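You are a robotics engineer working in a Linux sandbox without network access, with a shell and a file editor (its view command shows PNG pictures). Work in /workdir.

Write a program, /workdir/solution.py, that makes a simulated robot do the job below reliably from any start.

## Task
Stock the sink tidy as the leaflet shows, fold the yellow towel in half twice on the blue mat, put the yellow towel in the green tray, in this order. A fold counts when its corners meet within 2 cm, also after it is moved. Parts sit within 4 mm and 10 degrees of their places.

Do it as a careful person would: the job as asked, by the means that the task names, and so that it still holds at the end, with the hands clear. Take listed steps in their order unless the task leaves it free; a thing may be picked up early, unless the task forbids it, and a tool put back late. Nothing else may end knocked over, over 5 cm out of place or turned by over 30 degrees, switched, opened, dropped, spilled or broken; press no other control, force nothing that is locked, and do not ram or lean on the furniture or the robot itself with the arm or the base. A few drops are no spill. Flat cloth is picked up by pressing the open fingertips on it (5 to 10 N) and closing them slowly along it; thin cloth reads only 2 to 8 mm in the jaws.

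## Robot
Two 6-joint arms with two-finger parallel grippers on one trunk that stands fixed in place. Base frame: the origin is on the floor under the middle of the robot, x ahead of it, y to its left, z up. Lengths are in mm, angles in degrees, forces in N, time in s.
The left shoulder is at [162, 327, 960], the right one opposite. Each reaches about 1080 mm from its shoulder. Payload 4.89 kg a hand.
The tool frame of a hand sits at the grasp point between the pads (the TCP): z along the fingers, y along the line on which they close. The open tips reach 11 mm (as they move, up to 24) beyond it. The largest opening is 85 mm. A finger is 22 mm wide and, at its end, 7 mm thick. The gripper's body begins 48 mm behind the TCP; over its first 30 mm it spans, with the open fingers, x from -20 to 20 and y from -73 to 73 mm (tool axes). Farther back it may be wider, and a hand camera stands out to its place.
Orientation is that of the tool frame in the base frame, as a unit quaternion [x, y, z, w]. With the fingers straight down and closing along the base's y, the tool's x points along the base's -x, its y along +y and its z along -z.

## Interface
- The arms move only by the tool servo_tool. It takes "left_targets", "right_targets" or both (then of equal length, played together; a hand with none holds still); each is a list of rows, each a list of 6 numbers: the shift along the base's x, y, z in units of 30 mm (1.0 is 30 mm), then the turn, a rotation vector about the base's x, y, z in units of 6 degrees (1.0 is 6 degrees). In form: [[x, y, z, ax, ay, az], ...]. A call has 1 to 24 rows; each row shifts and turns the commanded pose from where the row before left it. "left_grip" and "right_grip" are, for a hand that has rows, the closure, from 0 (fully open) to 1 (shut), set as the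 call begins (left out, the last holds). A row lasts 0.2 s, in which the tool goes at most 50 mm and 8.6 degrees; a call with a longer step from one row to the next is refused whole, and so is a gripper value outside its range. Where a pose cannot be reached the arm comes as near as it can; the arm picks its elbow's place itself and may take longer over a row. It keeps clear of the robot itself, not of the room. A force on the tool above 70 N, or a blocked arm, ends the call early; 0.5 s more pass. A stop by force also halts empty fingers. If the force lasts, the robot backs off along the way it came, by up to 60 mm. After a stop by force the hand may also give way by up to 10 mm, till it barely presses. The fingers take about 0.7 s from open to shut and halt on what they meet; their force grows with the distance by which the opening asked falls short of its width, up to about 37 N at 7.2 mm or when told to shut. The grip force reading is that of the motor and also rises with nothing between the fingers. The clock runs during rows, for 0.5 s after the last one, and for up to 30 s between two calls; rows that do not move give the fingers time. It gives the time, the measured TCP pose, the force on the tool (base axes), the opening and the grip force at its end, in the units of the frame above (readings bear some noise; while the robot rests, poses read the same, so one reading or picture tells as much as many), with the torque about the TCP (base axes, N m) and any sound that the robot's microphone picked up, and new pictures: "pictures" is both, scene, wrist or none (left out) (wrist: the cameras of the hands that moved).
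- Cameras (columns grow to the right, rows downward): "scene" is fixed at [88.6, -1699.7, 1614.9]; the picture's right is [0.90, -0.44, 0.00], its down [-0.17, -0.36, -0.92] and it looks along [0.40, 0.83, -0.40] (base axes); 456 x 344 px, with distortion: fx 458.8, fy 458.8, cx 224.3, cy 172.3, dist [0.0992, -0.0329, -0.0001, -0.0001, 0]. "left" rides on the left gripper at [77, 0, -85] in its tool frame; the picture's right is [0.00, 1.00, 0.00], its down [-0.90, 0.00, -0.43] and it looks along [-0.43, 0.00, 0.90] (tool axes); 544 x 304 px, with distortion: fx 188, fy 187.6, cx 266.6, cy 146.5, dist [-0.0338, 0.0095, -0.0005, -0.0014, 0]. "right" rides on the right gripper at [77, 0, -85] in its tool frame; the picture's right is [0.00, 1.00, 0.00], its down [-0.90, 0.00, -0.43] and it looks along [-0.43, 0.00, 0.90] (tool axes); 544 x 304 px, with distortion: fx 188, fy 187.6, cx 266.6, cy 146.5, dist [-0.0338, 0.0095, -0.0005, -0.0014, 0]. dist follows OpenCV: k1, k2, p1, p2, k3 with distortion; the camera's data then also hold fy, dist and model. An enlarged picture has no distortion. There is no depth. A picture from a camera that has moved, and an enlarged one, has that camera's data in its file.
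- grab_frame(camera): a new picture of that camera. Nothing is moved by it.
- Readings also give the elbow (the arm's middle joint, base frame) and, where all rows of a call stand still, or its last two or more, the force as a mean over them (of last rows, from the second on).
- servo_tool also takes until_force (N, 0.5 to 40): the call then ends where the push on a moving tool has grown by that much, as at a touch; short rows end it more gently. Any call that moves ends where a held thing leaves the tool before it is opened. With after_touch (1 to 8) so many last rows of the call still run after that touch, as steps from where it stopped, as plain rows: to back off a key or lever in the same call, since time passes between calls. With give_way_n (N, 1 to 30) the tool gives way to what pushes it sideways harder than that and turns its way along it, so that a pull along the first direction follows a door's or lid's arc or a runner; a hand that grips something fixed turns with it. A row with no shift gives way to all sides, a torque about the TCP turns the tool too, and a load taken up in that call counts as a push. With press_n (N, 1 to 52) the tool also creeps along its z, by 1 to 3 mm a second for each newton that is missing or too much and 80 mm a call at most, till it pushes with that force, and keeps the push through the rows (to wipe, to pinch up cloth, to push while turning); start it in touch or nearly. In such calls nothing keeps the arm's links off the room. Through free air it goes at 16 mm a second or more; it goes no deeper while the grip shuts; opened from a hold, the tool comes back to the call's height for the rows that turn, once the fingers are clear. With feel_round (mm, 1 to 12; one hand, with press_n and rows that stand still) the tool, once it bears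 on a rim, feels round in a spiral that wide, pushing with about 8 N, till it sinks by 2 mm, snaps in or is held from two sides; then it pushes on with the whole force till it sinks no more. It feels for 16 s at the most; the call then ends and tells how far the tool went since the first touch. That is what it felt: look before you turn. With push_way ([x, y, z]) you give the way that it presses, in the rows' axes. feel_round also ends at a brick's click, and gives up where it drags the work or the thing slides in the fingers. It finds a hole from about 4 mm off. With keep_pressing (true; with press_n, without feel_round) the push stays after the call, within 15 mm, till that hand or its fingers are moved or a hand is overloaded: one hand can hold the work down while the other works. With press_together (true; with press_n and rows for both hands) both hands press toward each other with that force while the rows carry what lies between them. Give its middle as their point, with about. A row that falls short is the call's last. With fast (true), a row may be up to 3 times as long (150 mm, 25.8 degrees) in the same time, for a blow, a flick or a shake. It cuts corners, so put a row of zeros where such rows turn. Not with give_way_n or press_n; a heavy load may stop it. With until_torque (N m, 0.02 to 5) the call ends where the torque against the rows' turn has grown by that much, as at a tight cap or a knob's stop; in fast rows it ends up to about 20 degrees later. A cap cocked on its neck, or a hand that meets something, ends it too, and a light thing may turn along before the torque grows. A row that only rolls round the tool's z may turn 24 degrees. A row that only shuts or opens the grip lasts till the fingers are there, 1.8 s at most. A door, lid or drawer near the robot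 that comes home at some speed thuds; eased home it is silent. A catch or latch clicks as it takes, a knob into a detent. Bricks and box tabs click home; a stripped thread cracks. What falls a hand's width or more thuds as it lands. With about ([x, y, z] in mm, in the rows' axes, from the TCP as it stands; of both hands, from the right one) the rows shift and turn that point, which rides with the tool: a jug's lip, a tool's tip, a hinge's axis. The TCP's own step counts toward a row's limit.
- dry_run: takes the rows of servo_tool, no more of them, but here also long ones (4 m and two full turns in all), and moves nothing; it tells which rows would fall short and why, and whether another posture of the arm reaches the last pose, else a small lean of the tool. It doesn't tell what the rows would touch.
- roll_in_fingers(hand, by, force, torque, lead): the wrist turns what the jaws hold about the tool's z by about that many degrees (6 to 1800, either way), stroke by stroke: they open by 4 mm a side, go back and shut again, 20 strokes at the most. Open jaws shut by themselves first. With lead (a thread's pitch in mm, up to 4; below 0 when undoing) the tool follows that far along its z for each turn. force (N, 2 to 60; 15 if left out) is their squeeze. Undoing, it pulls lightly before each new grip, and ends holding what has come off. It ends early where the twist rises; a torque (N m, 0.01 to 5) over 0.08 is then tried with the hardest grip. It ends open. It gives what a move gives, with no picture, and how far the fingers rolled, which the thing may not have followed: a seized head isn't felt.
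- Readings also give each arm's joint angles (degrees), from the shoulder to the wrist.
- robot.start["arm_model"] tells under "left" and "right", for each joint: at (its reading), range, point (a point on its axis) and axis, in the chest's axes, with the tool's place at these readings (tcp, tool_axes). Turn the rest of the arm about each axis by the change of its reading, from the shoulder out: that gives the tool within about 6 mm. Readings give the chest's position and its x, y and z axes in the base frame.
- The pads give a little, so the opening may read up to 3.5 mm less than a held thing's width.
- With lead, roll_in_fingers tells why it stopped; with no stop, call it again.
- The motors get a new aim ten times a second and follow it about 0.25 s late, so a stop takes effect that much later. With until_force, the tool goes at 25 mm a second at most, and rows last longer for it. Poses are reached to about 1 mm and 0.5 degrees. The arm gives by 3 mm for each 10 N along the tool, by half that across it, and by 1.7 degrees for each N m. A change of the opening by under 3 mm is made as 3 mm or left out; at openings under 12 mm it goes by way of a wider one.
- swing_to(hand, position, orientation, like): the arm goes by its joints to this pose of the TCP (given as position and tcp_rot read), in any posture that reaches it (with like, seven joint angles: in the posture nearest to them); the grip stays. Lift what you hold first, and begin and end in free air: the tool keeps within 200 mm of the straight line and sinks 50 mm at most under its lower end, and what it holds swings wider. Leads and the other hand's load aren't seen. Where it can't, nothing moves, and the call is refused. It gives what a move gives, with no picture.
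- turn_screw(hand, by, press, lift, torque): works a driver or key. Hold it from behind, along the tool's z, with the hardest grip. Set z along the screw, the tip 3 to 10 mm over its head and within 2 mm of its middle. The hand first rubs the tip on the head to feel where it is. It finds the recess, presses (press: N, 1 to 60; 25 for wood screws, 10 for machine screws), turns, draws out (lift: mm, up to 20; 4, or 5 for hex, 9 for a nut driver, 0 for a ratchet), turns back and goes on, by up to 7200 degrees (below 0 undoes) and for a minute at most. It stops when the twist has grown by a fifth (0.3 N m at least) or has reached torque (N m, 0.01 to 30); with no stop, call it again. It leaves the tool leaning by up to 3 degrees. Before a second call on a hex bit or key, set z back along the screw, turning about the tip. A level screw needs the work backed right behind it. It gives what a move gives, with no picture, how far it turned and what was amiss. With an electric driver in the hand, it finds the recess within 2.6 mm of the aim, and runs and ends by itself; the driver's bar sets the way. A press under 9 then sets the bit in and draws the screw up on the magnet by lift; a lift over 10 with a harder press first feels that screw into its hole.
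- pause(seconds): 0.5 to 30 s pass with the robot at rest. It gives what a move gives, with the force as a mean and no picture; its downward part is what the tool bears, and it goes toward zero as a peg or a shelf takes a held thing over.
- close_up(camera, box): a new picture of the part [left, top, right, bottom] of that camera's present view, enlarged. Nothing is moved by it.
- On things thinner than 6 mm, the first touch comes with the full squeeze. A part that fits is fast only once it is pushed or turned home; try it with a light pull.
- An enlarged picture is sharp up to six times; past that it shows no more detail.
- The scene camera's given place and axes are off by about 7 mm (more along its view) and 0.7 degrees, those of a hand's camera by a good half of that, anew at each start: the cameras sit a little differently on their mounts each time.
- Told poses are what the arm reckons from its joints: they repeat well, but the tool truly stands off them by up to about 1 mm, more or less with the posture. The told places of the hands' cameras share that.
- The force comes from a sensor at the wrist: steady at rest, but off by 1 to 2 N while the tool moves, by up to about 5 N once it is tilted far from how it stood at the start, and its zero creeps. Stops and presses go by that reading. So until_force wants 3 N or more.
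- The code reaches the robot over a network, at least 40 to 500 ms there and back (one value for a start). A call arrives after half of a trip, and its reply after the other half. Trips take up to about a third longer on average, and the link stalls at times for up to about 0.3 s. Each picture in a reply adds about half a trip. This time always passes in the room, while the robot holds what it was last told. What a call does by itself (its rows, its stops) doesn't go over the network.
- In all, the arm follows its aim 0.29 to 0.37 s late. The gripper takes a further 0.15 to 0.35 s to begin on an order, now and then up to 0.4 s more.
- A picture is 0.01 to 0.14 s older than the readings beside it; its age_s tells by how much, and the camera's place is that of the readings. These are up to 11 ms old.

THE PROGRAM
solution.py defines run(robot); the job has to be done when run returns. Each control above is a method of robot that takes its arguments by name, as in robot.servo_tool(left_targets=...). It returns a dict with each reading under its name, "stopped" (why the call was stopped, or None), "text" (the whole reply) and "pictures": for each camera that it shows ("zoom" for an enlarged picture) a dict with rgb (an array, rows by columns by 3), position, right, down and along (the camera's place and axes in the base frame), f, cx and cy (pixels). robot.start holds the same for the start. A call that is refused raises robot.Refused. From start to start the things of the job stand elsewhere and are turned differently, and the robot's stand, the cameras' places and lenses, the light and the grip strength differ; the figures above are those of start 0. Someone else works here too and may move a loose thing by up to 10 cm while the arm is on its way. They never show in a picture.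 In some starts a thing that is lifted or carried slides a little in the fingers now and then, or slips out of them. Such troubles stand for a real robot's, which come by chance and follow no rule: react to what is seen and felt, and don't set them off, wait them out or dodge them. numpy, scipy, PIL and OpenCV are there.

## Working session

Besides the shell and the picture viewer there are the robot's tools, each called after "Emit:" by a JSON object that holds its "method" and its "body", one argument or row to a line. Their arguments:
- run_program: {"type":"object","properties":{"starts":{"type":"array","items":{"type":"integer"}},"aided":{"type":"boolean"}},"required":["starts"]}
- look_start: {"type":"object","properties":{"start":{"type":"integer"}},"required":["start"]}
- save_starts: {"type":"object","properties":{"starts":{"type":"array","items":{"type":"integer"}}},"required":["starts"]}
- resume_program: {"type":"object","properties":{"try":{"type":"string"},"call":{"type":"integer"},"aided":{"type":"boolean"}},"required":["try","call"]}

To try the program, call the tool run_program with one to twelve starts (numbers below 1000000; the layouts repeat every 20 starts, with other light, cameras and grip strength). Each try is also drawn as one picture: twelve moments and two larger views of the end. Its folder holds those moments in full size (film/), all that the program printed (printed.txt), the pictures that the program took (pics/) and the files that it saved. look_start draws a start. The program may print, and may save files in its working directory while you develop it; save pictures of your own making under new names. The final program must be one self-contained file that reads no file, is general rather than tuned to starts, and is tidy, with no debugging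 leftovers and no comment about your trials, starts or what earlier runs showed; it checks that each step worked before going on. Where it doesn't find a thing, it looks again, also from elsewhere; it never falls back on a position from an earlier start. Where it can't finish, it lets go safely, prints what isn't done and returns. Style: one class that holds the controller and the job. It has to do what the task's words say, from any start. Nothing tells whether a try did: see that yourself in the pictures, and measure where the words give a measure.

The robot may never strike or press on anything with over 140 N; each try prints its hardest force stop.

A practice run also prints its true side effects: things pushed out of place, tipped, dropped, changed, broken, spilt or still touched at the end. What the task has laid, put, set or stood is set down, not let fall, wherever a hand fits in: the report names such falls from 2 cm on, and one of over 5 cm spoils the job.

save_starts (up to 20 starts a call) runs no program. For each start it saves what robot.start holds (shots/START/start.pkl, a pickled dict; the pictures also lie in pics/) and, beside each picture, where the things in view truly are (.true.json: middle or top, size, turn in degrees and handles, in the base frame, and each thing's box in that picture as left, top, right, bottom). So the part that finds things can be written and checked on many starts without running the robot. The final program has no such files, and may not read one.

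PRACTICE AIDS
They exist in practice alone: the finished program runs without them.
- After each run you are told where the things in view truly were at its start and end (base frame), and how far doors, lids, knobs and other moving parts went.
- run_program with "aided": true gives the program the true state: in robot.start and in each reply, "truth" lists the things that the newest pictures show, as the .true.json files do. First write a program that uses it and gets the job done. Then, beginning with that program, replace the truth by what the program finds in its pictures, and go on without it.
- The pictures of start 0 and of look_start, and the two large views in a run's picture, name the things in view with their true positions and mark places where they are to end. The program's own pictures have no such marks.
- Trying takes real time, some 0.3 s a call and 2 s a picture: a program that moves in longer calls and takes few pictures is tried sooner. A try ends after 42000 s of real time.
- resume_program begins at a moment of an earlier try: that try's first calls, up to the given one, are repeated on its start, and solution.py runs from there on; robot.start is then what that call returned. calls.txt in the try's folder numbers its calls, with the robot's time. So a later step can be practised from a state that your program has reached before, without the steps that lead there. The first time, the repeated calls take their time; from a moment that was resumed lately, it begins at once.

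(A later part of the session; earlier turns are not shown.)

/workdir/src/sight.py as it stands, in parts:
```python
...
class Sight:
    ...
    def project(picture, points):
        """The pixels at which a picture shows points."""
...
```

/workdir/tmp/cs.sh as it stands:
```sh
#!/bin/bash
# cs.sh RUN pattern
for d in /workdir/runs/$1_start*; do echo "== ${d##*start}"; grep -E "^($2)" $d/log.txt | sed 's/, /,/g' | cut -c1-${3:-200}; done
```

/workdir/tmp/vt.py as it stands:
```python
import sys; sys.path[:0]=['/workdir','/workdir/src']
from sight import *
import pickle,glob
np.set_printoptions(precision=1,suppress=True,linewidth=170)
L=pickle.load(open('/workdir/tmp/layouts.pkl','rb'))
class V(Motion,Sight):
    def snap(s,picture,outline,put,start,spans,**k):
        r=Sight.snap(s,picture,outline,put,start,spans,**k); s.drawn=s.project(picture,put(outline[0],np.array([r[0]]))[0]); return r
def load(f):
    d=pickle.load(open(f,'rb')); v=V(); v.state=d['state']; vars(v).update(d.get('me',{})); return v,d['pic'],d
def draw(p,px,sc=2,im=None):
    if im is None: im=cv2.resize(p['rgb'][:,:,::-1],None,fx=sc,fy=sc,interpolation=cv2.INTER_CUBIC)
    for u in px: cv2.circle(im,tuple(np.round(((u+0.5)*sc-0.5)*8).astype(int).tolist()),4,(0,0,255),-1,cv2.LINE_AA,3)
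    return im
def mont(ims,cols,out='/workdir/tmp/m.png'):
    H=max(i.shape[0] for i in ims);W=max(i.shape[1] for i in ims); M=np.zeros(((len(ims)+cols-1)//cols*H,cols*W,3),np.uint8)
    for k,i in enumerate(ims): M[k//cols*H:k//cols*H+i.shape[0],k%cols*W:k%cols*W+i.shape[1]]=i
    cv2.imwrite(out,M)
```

```bash
cd /workdir
bash tmp/cs.sh 045 'TIP take_other|TAUT|PEEK taut|PINCH (40|38)|LANE' 170 | head -50; grep -n "mv" runs/045_start235/log.txt | sed -n 1,40p | cut -c1-170
```

```text
== 220
LANE [764,-121]
TIP take_other l ([163,17],0,39) [(0,[-3,-1,2])]
== 221
LANE [760,-109]
TIP take_other l ([165,0],1,43) [(0,[-1,4,2])]
PINCH 40 {'l': ([173,1,0],[1,0,-2],11.7)} t 29.2 call 23
PINCH 38 {'r': ([320,-9,2],[176,8,-5],2.3)} t 49.2 call 34
PEEK taut [[75,175,436],[75,-123,424],[70,-65,38],[86,189,96]] 0.08
TAUT 280 [-1.1,1.6] [(0,[12,0,-13]),(1,[6,-1,-3])]
== 222
LANE [760,-104]
TIP take_other l ([165,-1],-8,42) [(0,[-1,0,2])]
PINCH 40 {'l': ([173,-2,-2],[-8,0,-1],2.4)} t 42.5 call 25
PINCH 38 {'r': ([316,-13,2],[174,8,-6],2.4)} t 70.6 call 38
PEEK taut [[75,173,433],[76,-126,419],[69,-40,39],[87,189,108]] 0.07
TAUT 280 [-1.5,1.4] [(0,[9,0,-9]),(1,[9,-1,1])]
== 223
LANE [664,-88]
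TIP take_other r ([163,10],-7,40) [(0,[-1,-1,2])]
PINCH 40 {'r': ([171,10,-1],[83,2,0],2.3)} t 34.3 call 24
PINCH 38 {'l': ([309,-7,2],[69,8,6],2.3)} t 54.2 call 35
PEEK taut [[75,176,430],[75,-124,423],[70,-66,45],[94,170,101]] 0.09
TAUT 282 [1.5,-0.8] [(1,[-7,0,2]),(0,[10,0,-6])]
== 224
LANE [761,-171]
TIP take_other l ([163,16],-9,38) [(0,[0,0,2])]
PINCH 40 {'l': ([176,15,1],[-8,8,-3],2.4)} t 31.2 call 23
PINCH 38 {'r': ([309,1,1],[168,3,-6],2.4)} t 54.1 call 36
PEEK taut [[76,166,426],[75,-133,419],[64,-67,41],[63,190,101]] 0.07
TAUT 267 [-1.1,1.9] [(0,[16,1,-4]),(1,[16,-1,3])]
== 225
LANE [761,-209]
TIP take_other l ([163,1],9,37) [(0,[0,3,2])]
PINCH 40 {'l': ([181,4,2],[9,20,2],2.5)} t 32.1 call 23
PINCH 38 {'r': ([308,-12,0],[166,-1,-5],2.5)} t 54.5 call 36
PEEK taut [[74,171,427],[76,-130,420],[73,-82,39],[59,166,96]] 0.08
TAUT 269 [-2.4,1.6] [(0,[18,0,-7]),(1,[13,0,0])]
== 227
LANE [760,-104]
TIP take_other l ([165,-2],-5,42) [(0,[-1,1,2])]
PINCH 40 {'l': ([172,-3,-1],[-5,0,-2],2.0)} t 30.1 call 24
PINCH 38 {'r': ([316,-12,1],[174,8,-6],2.4)} t 49.7 call 35
PEEK taut [[75,176,437],[75,-124,422],[70,-42,42],[48,191,115]] 0.08
TAUT 280 [-1.6,2.1] [(0,[13,0,-13]),(1,[8,1,-1])]
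== 231
LANE [759,-118]
TIP take_other l ([167,12],-5,41) [(0,[-2,1,2])]
PINCH 40 {'l': ([175,13,0],[-5,0,-1],2.3)} t 31.2 call 24
PINCH 38 {'r': ([316,-2,2],[173,7,-6],2.3)} t 52.4 call 36
2:  mv survey 1.7 {'l': [544, 329, 1120, 0, 0, 0], 'r': [635, -181, 1120, 0, 0, 0]} [('l', [277, 250]), ('r', [313, 154])] ap 375 err [0.2, 0.3] gap [85.1, 85.1] 
3:  mv survey 3.5 {'l': [530, 200, 1130, 0, -10, 0], 'r': [530, -300, 1130, 0, -10, 0]} [('l', [435, 184]), ('r', [435, 154])] ap 386 err [0.9, 0.5] gap [85.1, 85.1] 
10:  mv survey 7.4 {'l': [660, 200, 1130, 0, 18, 0], 'r': [660, -300, 1130, 0, 18, 0]} [('l', [441, 184]), ('r', [441, 206])] ap 386 err [0.5, 0.5] gap [85.1, 85.1] 
15:  mv travel 10.9 {'r': [430, -470, 1090, 0, 0, 0]} [('r', [372, 243])] ap 354 err [0.7] gap [85.1, 85.1] 
16:  mv travel 14.3 {'l': [805, 57, 1040, -90, 4, -2]} [('l', [270, 40])] ap 385 err [1.1] gap [85.1, 85.1] 
23:  mv travel 18.5 {'l': [790, -10, 821, -5, 0, 0]} [('l', [123, 41])] ap 388 err [1.3] gap [40.9, 85.1] 
26:  mv travel 19.8 {'l': [792, -6, 791, -3, 0, 0]} [('l', [106, 68])] ap 389 err [1.0] gap [40.9, 85.1] 
27:  mv pinch 21.3 {'l': [792, -6, 759, -3, 0, 0]} [('l', [74, 75])] ap 390 err [0.6] gap [40.9, 85.1] 
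28:  mv pinch 22.4 {'l': [792, -6, 741, -3, 0, 0]} [('l', [56, 77])] ap 391 err [0.4] gap [40.3, 85.1] 
33:  mv pinch 29.5 {'l': [792, -5, 744, -3, 0, -1]} [('l', [55, 81])] ap 393 err [4.2] gap [2.5, 85.1] 
35:  mv follow 31.4 {'l': [770, -2, 778, -3, 38, -6]} [('l', [55, 80])] ap 366 err [1.3] gap [2.5, 85.1] 
36:  mv travel 36.7 {'r': [939, 0, 824, 175, 19, -1]} [('r', [109, 20])] ap 62 err [1.8] gap [2.5, 38.1] 
39:  mv travel 38.3 {'r': [939, 0, 794, 174, 16, -3]} [('r', [89, 5])] ap 57 err [0.5] gap [2.5, 38.1] 
40:  mv pinch 39.8 {'r': [939, 0, 762, 174, 16, -3]} [('r', [73, 5])] ap 41 err [1.0] gap [2.5, 38.1] 
41:  mv pinch 40.9 {'r': [939, 0, 744, 174, 16, -3]} [('r', [55, 6])] ap 32 err [0.4] gap [2.5, 38.1] 
48:  mv pinch 51.5 {'r': [941, -17, 748, 175, 16, -6]} [('r', [53, 6])] ap 34 err [3.8] gap [2.5, 2.0] 
50:  mv follow 56.9 {'l': [699, 133, 1165, -90, 0, 0], 'r': [699, -105, 1165, 90, 0, 0]} [('l', [57, 64]), ('r', [53, 6])] ap 35 err [1.0, 3.5] gap [2.5, 2.0] 
52:  mv stretch 60.4 {'l': [699, 195, 1164, -90, 0, 0]} [('l', [359, 65])] ap 151 err [13.0] gap [2.5, 2.0] stopped in row 14 (left hand): the force
55:  mv follow 63.3 {'l': [695, 153, 940, -90, 0, 0], 'r': [695, -125, 940, 90, 0, 0]} [('l', [143, 80]), ('r', [198, 56])] ap 189 err [0.6, 1.4] gap [2.5, 2.0] 
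56:  mv follow 66.9 {'l': [856, 153, 752, -90, 0, 0], 'r': [856, -125, 752, 90, 0, 0]} [('l', [16, 86]), ('r', [23, 76])] ap 189 err [0.5, 0.5] gap [2.5, 2.0] 
60:  mv let_go 70.7 {'l': [871, 153, 842, -90, 0, 0], 'r': [871, -125, 842, 90, 0, 0]} [('l', [16, 58]), ('r', [23, 51])] ap 191 err [1.2, 0.8] gap [32.5, 31.9] 
61:  mv travel 74.2 {'l': [430, 470, 1090, 0, 0, 0]} [('l', [51, 59])] ap 191 err [0.9] gap [32.5, 31.9] 
62:  mv travel 79.5 {'r': [768, 26, 1000, -90, 3, 2]} [('r', [86, 49])] ap 375 err [1.0] gap [32.5, 85.1] 
65:  mv travel 81.9 {'r': [866, -105, 821, -90, -1, 0]} [('r', [79, 45])] ap 375 err [0.8] gap [32.5, 42.0] 
66:  mv travel 85.7 {'l': [867, 140, 821, -90, -1, 0]} [('l', [42, 57])] ap 103 err [0.7] gap [42.3, 42.0] 
71:  mv travel 87.2 {'r': [866, -103, 791, -90, -1, 0]} [('r', [59, 46])] ap 103 err [1.1] gap [42.3, 42.0] 
72:  mv travel 88.5 {'l': [867, 130, 791, -90, -1, 0]} [('l', [47, 53])] ap 89 err [1.1] gap [42.3, 42.0] 
73:  mv pinch 90.0 {'l': [867, 130, 759, -90, -1, 0], 'r': [866, -103, 759, -90, -1, 0]} [('l', [38, 57]), ('r', [48, 49])] ap 91 err [0.7, 0.6] gap [42.3, 42.0] 
74:  mv pinch 91.2 {'l': [867, 130, 741, -90, -1, 0], 'r': [866, -103, 741, -90, -1, 0]} [('l', [21, 62]), ('r', [46, 51])] ap 91 err [0.5, 0.6] gap [42.3, 42.0] 
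80:  mv pinch 101.1 {'l': [850, 130, 745, -90, -5, 0], 'r': [849, -103, 744, -90, -5, 0]} [('l', [20, 63]), ('r', [46, 52])] ap 91 err [4.1, 3.8] gap [2.5, 2.5] 
82:  mv follow 102.7 {'l': [844, 130, 801, -90, -5, 0], 'r': [843, -104, 801, -90, -5, 0]} [('l', [21, 60]), ('r', [40, 51])] ap 92 err [2.6, 1.8] gap [2.5, 2.5] 
83:  mv follow 106.7 {'l': [646, 132, 1128, -90, 0, 0], 'r': [646, -104, 1128, -90, 0, 0]} [('l', [53, 61]), ('r', [60, 51])] ap 91 err [0.8, 0.7] gap [2.5, 2.5] 
86:  mv follow 114.4 {'l': [759, 132, 795, -90, 0, 0], 'r': [759, -104, 795, -90, 0, 0]} [('l', [54, 18]), ('r', [55, 20])] ap 94 err [0.9, 0.9] gap [2.5, 2.5] 
91:  mv follow 116.6 {'l': [729, 132, 940, -90, 0, 0], 'r': [729, -104, 940, -90, 0, 0]} [('l', [54, 153]), ('r', [55, 143])] ap 94 err [1.3, 0.9] gap [2.5, 2.5] 
92:  mv follow 119.3 {'l': [646, 132, 1128, -90, 0, 0], 'r': [646, -104, 1128, -90, 0, 0]} [('l', [149, 125]), ('r', [191, 115])] ap 94 err [1.0, 0.6] gap [2.5, 2.5] 
95:  mv follow 127.0 {'l': [759, 132, 795, -90, 0, 0], 'r': [759, -104, 795, -90, 0, 0]} [('l', [54, 18]), ('r', [55, 20])] ap 94 err [0.7, 0.9] gap [2.5, 2.5] 
100:  mv follow 129.5 {'l': [697, 150, 753, -90, 0, 0], 'r': [697, -87, 753, -90, 0, 0]} [('l', [25, 165]), ('r', [56, 154])] ap 93 err [0.3, 0.3] gap [2.5, 2.5] 
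102:  mv follow 133.6 {'l': [657, 150, 830, -90, 0, 0], 'r': [657, -87, 830, -90, 0, 0]} [('l', [25, 234]), ('r', [68, 202])] ap 94 err [0.2, 0.6] gap [28.3, 28.3] 
103:  mv travel 136.7 {'l': [430, 470, 1090, 0, 0, 0]} [('l', [52, 258])] ap 95 err [0.8] gap [28.3, 28.3] 
104:  mv travel 138.8 {'r': [768, 26, 1000, -90, 3, 2]} [('r', [128, 49])] ap 375 err [0.5] gap [28.3, 85.1] 
```

```bash
cd /workdir/tmp; ls ../runs/045_start235 | head -60 | tr '\n' ' '; python3 wm.py 045 235,221 spread_out:0,take_other:0 4 170 0.8 240 0
```

```text
001_calibratel.pkl 002_surveyl.pkl 003_calibrater.pkl 004_surveyr.pkl 005_surveyl.pkl 006_surveyr.pkl 007_calibratel.pkl 008_spread_outl.pkl 009_spread_outl.pkl 010_take_otherl.pkl 011_take_firstr.pkl 012_taut.png 013_lay_down.png 014_find_edgesr.pkl 015_take_edgel.pkl 016_take_edger.pkl 017_fold_once_hang.png 018_fold_oncel.pkl 019_fold_oncer.pkl 020_fold_once_hang.png 021_fold_oncel.pkl 022_fold_oncer.pkl 023_find_edgesr.pkl 024_take_edgel.pkl 025_take_edger.pkl 026_fold_twicel.pkl 027_fold_twicel.pkl 028_fold_twicer.pkl 029_find_trayr.pkl 030_put_in_trayr.pkl 031_put_in_trayr.pkl 032_lay_hang.png 033_lay_down.png 034_put_in_trayr.pkl calls.txt film film.png log.txt pics printed.txt solution.py 
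```

View /workdir/tmp/m.png

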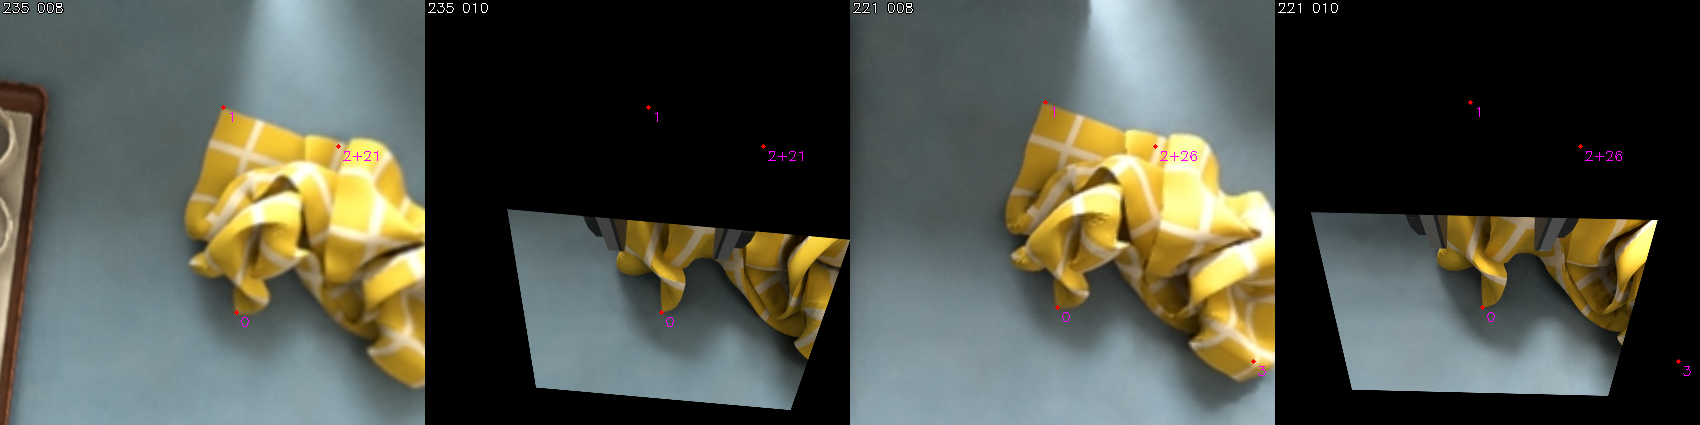

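```bash
cd /workdir/tmp; cat > e1.py <<'E'
from vt import *
T=[]
for s in (235,221,223):
    v,p,D=load(sorted(glob.glob(f'/workdir/runs/045_start{s}/*take_other?.pkl'))[0])
    C=np.array([t for t in D['truth'] if t['name']=='yellow towel'][0]['own_corners']); u=v.project(p,C[0]).astype(int)
    im=p['rgb'][max(0,u[1]-260):u[1]+40,max(0,u[0]-170):u[0]+170,::-1]; T.append(cv2.resize(im,(510,450),interpolation=cv2.INTER_CUBIC))
cv2.imwrite('m.png',np.hstack(T))
E
python3 e1.py; cat /workdir/tmp/fake3.py | head -60; grep -n "def index" -A12 /workdir/devlib.py
```

```text
# kinematic check of the cloth pipeline
import sys; sys.path[:0]=['/workdir','/workdir/src']
from cloth import *
import pickle
LAY=pickle.load(open('/workdir/tmp/layouts.pkl','rb'))
I=lambda a: np.round(a).astype(int).tolist()
class F(Motion,Sight,Cloth):
    def __init__(s,n,var=0):
        L=s.L=LAY[n]; s.var=var; short=n in(3,6,18); t=L['white sink tidy']; c=np.array(t['centre'][:2]); side=-s.heading(t['yaw']); g=L['linen tray']
        s.C=np.array(L['yellow towel']['own_corners'])
        s.back=np.array([0,1.]) if short else np.array([1.,0]); s.aside=np.array([-s.back[1],s.back[0]]); s.origin=np.array([715,-230.]) if short else np.array([620,L['yellow towel']['centre'][1]+13])
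        s.blocks={'brown tray':(c+side*50,t['yaw'],(190,330),752),'tidy':(c,t['yaw'],(64,282),790),'brush':(c+s.heading(t['yaw']+90)*46,t['yaw'],(47,47),812),'bottle':(c+s.heading(t['yaw']+90)*110,t['yaw'],(46,46),880),'green tray':(np.array(g['top'][:2]),g['yaw']+90,(272,207),768)}
        for k,(d,h) in enumerate(((425,60),(450,120),(480,190),(510,270))): s.blocks[k]=(s.origin+s.back*(d+150),s.bearing(s.back),(300,1200),TABLE+h)
        s.Q={h:s.pose((430,470*SIDE[h]),1090) for h in HANDS}; s.state={h+k:v for h in HANDS for k,v in (('_finger_gap',2),('_grasp_force',30),('_ft_force',[0,0,0]),('_wrist_torque',[0,0,0]))}; s.bad=[]; s.t=0; s.nc=0; s.no=0; s.all=[]
    def where(s,h): return s.Q[h].copy()
    def servo(s,**k):
        s.t+=0.8+0.2*max(len(v) for v in k.values() if isinstance(v,list))
        for h in HANDS:
            if h+'_targets' in k:
                r=np.sum(k[h+'_targets'],0); s.Q[h]=s.Q[h]+[*(r[:3]*30+TIP*np.radians(6)*np.array([-r[4],r[3],0])),0,-r[4]*6,r[3]*6]
                s.state[h+'_ft_force']=[0,0,10*('press_n' in k)]
        return {'stopped':None}
    def move(s,ways,step=46,gap=None,rest=0,until_force=None):
        if until_force: ways={h:[s.Q[h]+(w[0]-s.Q[h])*.55] for h,w in ways.items()}
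        P=s.spread(ways,step); n=len(next(iter(P.values()))); g=gap if gap is not None else 30; s.t+=0.2*(n+rest)+0.6
        w=[(h[0],I([x.min() for x in s.room(h,P[h],g)])) for h in P]; ap=s.apart(*[P[h] if h in P else np.repeat(s.where(h)[None],n,0) for h in HANDS],g).min()
        f=sys._getframe(1); who=[]
        while f.f_code.co_name!='fold_towel': who.append(f.f_code.co_name); f=f.f_back
        why=[]
        for h in P:
            B,R,_=s.arm(h,P[h],g); keep=s.blocks
            for k in keep:
                s.blocks={k:keep[k]}; d=(s.distance(B[:,:-10])-R[:-10]).min(0)
                if d.min()<3: why.append((h[0],k,int(d.argmin())))
            s.blocks=keep
        rec=('/'.join(who[::-1][-3:]),{h[0]:I(ways[h][-1]) for h in ways},[x[1] for x in w],round(ap),why); s.all.append(rec)
        if min(min(x[1]) for x in w)<3 or ap<5: s.bad.append(rec)
        for h in ways: s.Q[h]=np.array(ways[h][-1]); s.state[h+'_ft_force']=[0,0,0]
    def look(s,*a,**k): return None
    def calibrate(s,h): pass
    variant=dict(margin=35,hem=42,left=-999)
    def look_down(s,*a): return None
    def find_corners(s,p,m,half):
        b=s.bearing(s.back); return [(1.7,np.r_[s.C[1,:2],b+161,b+249])]
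    def tips_of(s,*a): return [(s.C[0,:2],s.bearing(s.back)+4,60)] if s.var==0 else []
    def find_outline(s,hand,m,reach,z=0):
        s.no+=1; lo,hi,r,l=[(0,1,0,1),(0,DEPTH+15,-145,145),(45,241,-145,145),(45,241,-145,0),(45,241,-145,2),(45,241,-145,2),(0,1,0,1)][s.no-1]
        return np.array([s.spot(a,b) for a in (lo,hi) for b in (r,l)])
    def find_end(s,hand,near,*a): return near,0

    def find_tip(s,hand,near,way,reach=40,chord=22):
        if chord==30: return s.tips_of()[0]
        d,a,f=[(110,-80,60),(160,-90,95),(70,-50,20),(150,-55,130)][s.var]
        return (s.spot(d,a),s.bearing(s.back)+f,90) if reach in(82,25) else (near,0,90)
    def find_tray(s,hand): s.look_over(hand,s.blocks['green tray'][0],280)
if __name__=='__main__':
  for a in sys.argv[1:]:
    n,var=map(int,(a+':0').split(':')[:2]); d=F(n,var); d.fold_towel()
    strip=np.array([[*d.spot(x,y),0] for x in range(0,301,25) for y in (-145,145)])
    if d.bad or len(sys.argv)<4: print(a,'lane',I(d.spot(140)),'free',round(d.distance(strip).min()),'t',round(d.t),d.plan_carry()[:2])
82:def index():
83-    import os
84-    for i in range(100):
85-        try:
86-            os.close(os.open(f'/workdir/tmp/idx/{i}',os.O_CREAT|os.O_EXCL)); return i
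87-        except FileExistsError: pass
88-def unit(a): return np.array([np.cos(np.radians(a)),np.sin(np.radians(a)),0])
89-Z=[[0]*6]
90-
91-def ortho(p,c,half,z=741,s=1.0):
92-    "top view, rows = -x (far is up), columns = -y"
93-    n=int(2*half/s); i,j=np.mgrid[:n,:n]
94-    X=np.c_[c[0]+half-i.ravel()*s,c[1]+half-j.ravel()*s,np.full(n*n,z)]
```

View /workdir/tmp/m.png

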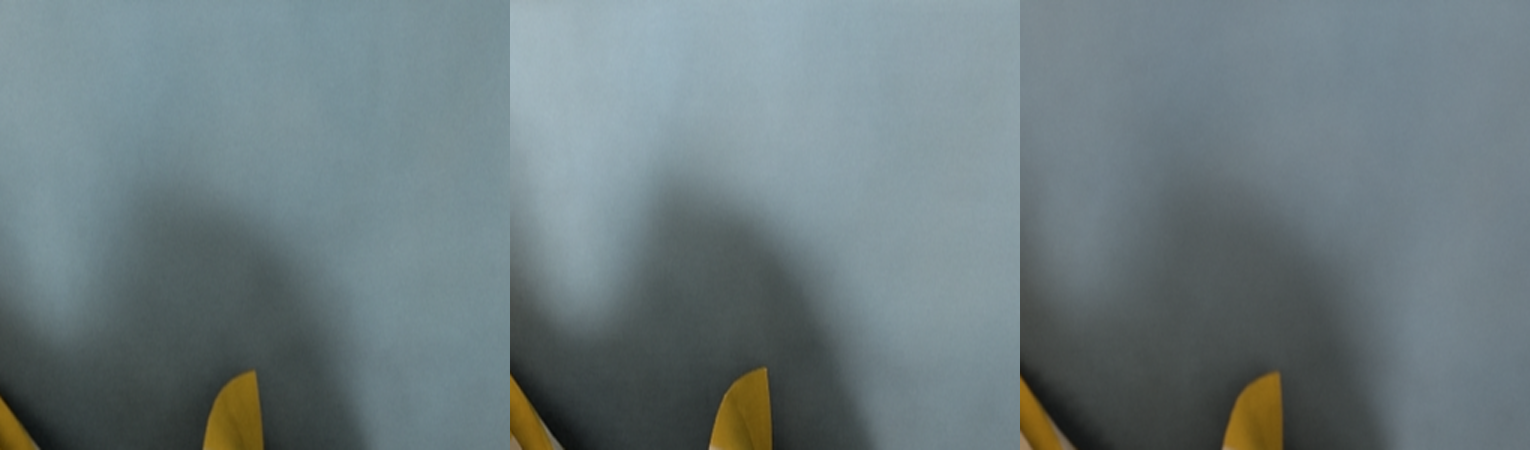

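```bash
cd /workdir/tmp; sed -i 's/max(0,u\[1\]-260):u\[1\]+40,max(0,u\[0\]-170):u\[0\]+170,::-1\]/max(0,u[1]-25):u[1]+215,max(0,u[0]-140):u[0]+140][::-1,::-1,::-1]/; s/(235,221,223)/(235,223)/; s/(510,450)/(560,480)/' e1.py; python3 e1.py
```

```text
(no output)
```

View /workdir/tmp/m.png

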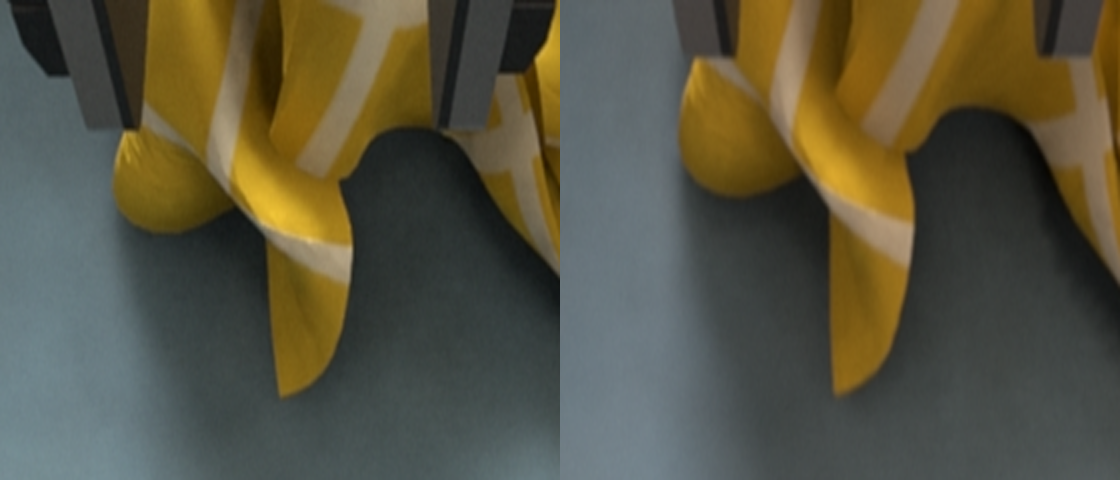

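```bash
cd /workdir; for s in 220 224; do grep -B4 -A2 "left the tool" runs/045_start$s/log.txt | cut -c1-230 | head -14; done; grep -E "^(END|SHEET|PEEK|HELD)" runs/045_start235/log.txt | sed 's/, /,/g' | cut -c1-170; cat tmp/ed.py; tail -8 tmp/fake3.py
```

```text
  mv travel 18.8 {'l': [794, -104, 791, 0, 0, 0]} [('l', [106, 15])] ap 351 err [0.9] gap [40.8, 85.2] 
  mv pinch 20.4 {'l': [794, -104, 759, 0, 0, 0]} [('l', [74, 20])] ap 355 err [0.5] gap [40.8, 85.2] 
  mv pinch 21.5 {'l': [794, -104, 741, 0, 0, 0]} [('l', [56, 23])] ap 356 err [0.6] gap [40.8, 85.2] 
   press 23.8 [[-1.8, -0.1, 41.5, 10.5, -0.5]]
   ! 24.5 stopped in row 1 (left hand): the held thing left the tool; the comman []
   press 24.5 [[-1.0, -0.1, 40.8, 0.0, -0.0]]
FAIL ~~~~~^^^^^^^^^^^^^^^^^
--
    self.must(self.servo(press_n=10, **order)["stopped"])
    ~~~~~~~~~^^^^^^^^^^^^^^^^^^^^^^^^^^^^^^^^^^^^^^^^^^^^
  File "/workdir/src/motion.py", line 213, in must
    raise Trouble("a move ended early: " + stopped)
motion.Trouble: a move ended early: stopped in row 1 (left hand): the held thing left the tool; the commanded pose is now the measured one

  mv pinch 96.2 {'l': [844, -97, 746, 91, -1, -28], 'r': [847, -269, 741, -89, -1, 0]} [('l', [44, 45]), ('r', [55, 117])] ap 33 err [0.3, 0.4] gap [42.4, 42.4] 
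   press 97.6 [[4.3, 1.0, 42.8, 9.6, -0.1], [-0.5, 0.6, 42.8, 8.3, -1.0]]
   press 99.0 [[4.3, 1.0, 42.8, 8.5, -0.1], [-0.4, 0.1, 42.8, 11.0, -0.2]]
   press 100.6 [[5.4, 0.7, 28.8, 9.4, -0.6], [0.9, 0.2, 29.2, 9.5, 0.1]]
   ! 102.4 stopped in row 6 (left hand): the held thing left the tool; the comman []
   press 102.4 [[6.2, 1.3, 15.2, 0.7, 0.8], [2.0, 0.9, 14.8, 1.5, 0.7]]
FAIL nger_gap']) for h in grips},'t',s.state['t'],'call',s.calls); return r
--
    self.must(self.servo(press_n=10, **order)["stopped"])
    ~~~~~~~~~^^^^^^^^^^^^^^^^^^^^^^^^^^^^^^^^^^^^^^^^^^^^
  File "/workdir/src/motion.py", line 213, in must
    raise Trouble("a move ended early: " + stopped)
motion.Trouble: a move ended early: stopped in row 6 (left hand): the held thing left the tool; the commanded pose is now the measured one

SHEET spread_out [[160,-19,2],[324,-9,1],[293,-101,21],[118,-175,0]] 0.25 d12,d03 99 162 spread 265 t 14.3 call 14
PEEK taut [[75,176,425],[74,-124,424],[70,-52,40],[106,173,101]] 0.08
PEEK lay_down [[232,147,13],[232,-145,15],[41,-41,0],[80,151,7]] 0.48
HELD [('r',1,[6,0,-3]),('l',0,[8,0,-2])] t 66.9 call 43
SHEET find_edges [[238,139,10],[257,-144,0],[41,-41,0],[80,151,8]] 0.54 d12,d03 239 158 spread 344 t 79.5 call 48
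END take_edge l ([259,138],4) [(0,[-21,1,10])]
END take_edge r ([258,-139],4) [(1,[-1,-5,0])]
PEEK fold_once_hang [[24,144,399],[23,-145,388],[40,-121,7],[49,147,30]] 0.08
HELD [('l',0,[26,2,-13]),('r',1,[-26,1,-1])] t 106.7 call 65
END fold_once l ([32,160],19) [(3,[21,-16,0])]
END fold_once r ([33,-129],1) [(2,[-2,-1,0])]
PEEK fold_once_hang [[22,143,400],[22,-145,387],[40,-122,6],[17,151,31]] 0.09
HELD [('l',0,[25,1,-13]),('r',1,[-26,0,-1])] t 119.3 call 72
END fold_once l ([39,162],14) [(3,[19,-8,0])]
END fold_once r ([39,-127],1) [(2,[-2,-1,0])]
SHEET find_edges [[33,159,28],[34,-126,14],[38,-131,0],[46,150,0]] 0.49 d12,d03 15 32 spread 291 t 138.8 call 82
END take_edge l ([25,166],20) [(0,[8,-7,28]),(3,[21,-16,0])]
END take_edge r ([230,165],28) []
SHEET fold_twice [[43,64,63],[30,-130,14],[35,-136,0],[79,64,51]] 0.37 d12,d03 16 38 spread 211 t 171.6 call 103
END fold_twice l ([34,-134],2) [(1,[-5,5,13]),(2,[0,-1,0])]
END fold_twice r ([246,-145],9) []
SHEET put_in_tray [[51,-147,9],[29,-139,10],[36,-145,0],[87,-95,14]] 0.27 d12,d03 14 63 spread 73 t 192.0 call 115
SHEET put_in_tray [[51,-147,9],[29,-139,10],[36,-145,0],[87,-95,14]] 0.27 d12,d03 14 63 spread 73 t 194.1 call 117
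PEEK lay_hang [[376,-308,274],[371,-289,275],[275,-230,30],[399,-279,239]] 0.14
HELD [('r',0,[-18,-1,-23]),('r',1,[1,-1,-25]),('r',3,[5,15,19])] t 216.1 call 130
PEEK lay_down [[184,-353,43],[180,-335,44],[270,-136,6],[204,-327,13]] 0.33
HELD [('r',0,[-18,-1,-24]),('r',1,[1,0,-25]),('r',3,[3,25,6])] t 220.1 call 132
SHEET put_in_tray [[143,-358,12],[140,-347,8],[270,-136,6],[203,-326,16]] 0.35 d12,d03 248 68 spread 256 t 227.2 call 137
import re
class Ed:
    def __init__(e,f): e.f=f; e.s=open(f).read()
    def rep(e,a,b,n=1):
        assert e.s.count(a)==n,(e.s.count(a),a); e.s=e.s.replace(a,b); return e
    def method(e,name,new):
        m=re.search(r'    def '+name+r'\(.*?(?=\n    (?:def |@static)|\Z)',e.s,re.S); e.s=e.s[:m.start()]+new.strip('\n')+'\n'+e.s[m.end():]; return e
    def save(e): open(e.f,'w').write(e.s)
        return (s.spot(d,a),s.bearing(s.back)+f,90) if reach in(82,25) else (near,0,90)
    def find_tray(s,hand): s.look_over(hand,s.blocks['green tray'][0],280)
if __name__=='__main__':
  for a in sys.argv[1:]:
    n,var=map(int,(a+':0').split(':')[:2]); d=F(n,var); d.fold_towel()
    strip=np.array([[*d.spot(x,y),0] for x in range(0,301,25) for y in (-145,145)])
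    if d.bad or len(sys.argv)<4: print(a,'lane',I(d.spot(140)),'free',round(d.distance(strip).min()),'t',round(d.t),d.plan_carry()[:2])
    for b in (d.all if a.endswith(':v') else d.bad): print('    ',*b)
```

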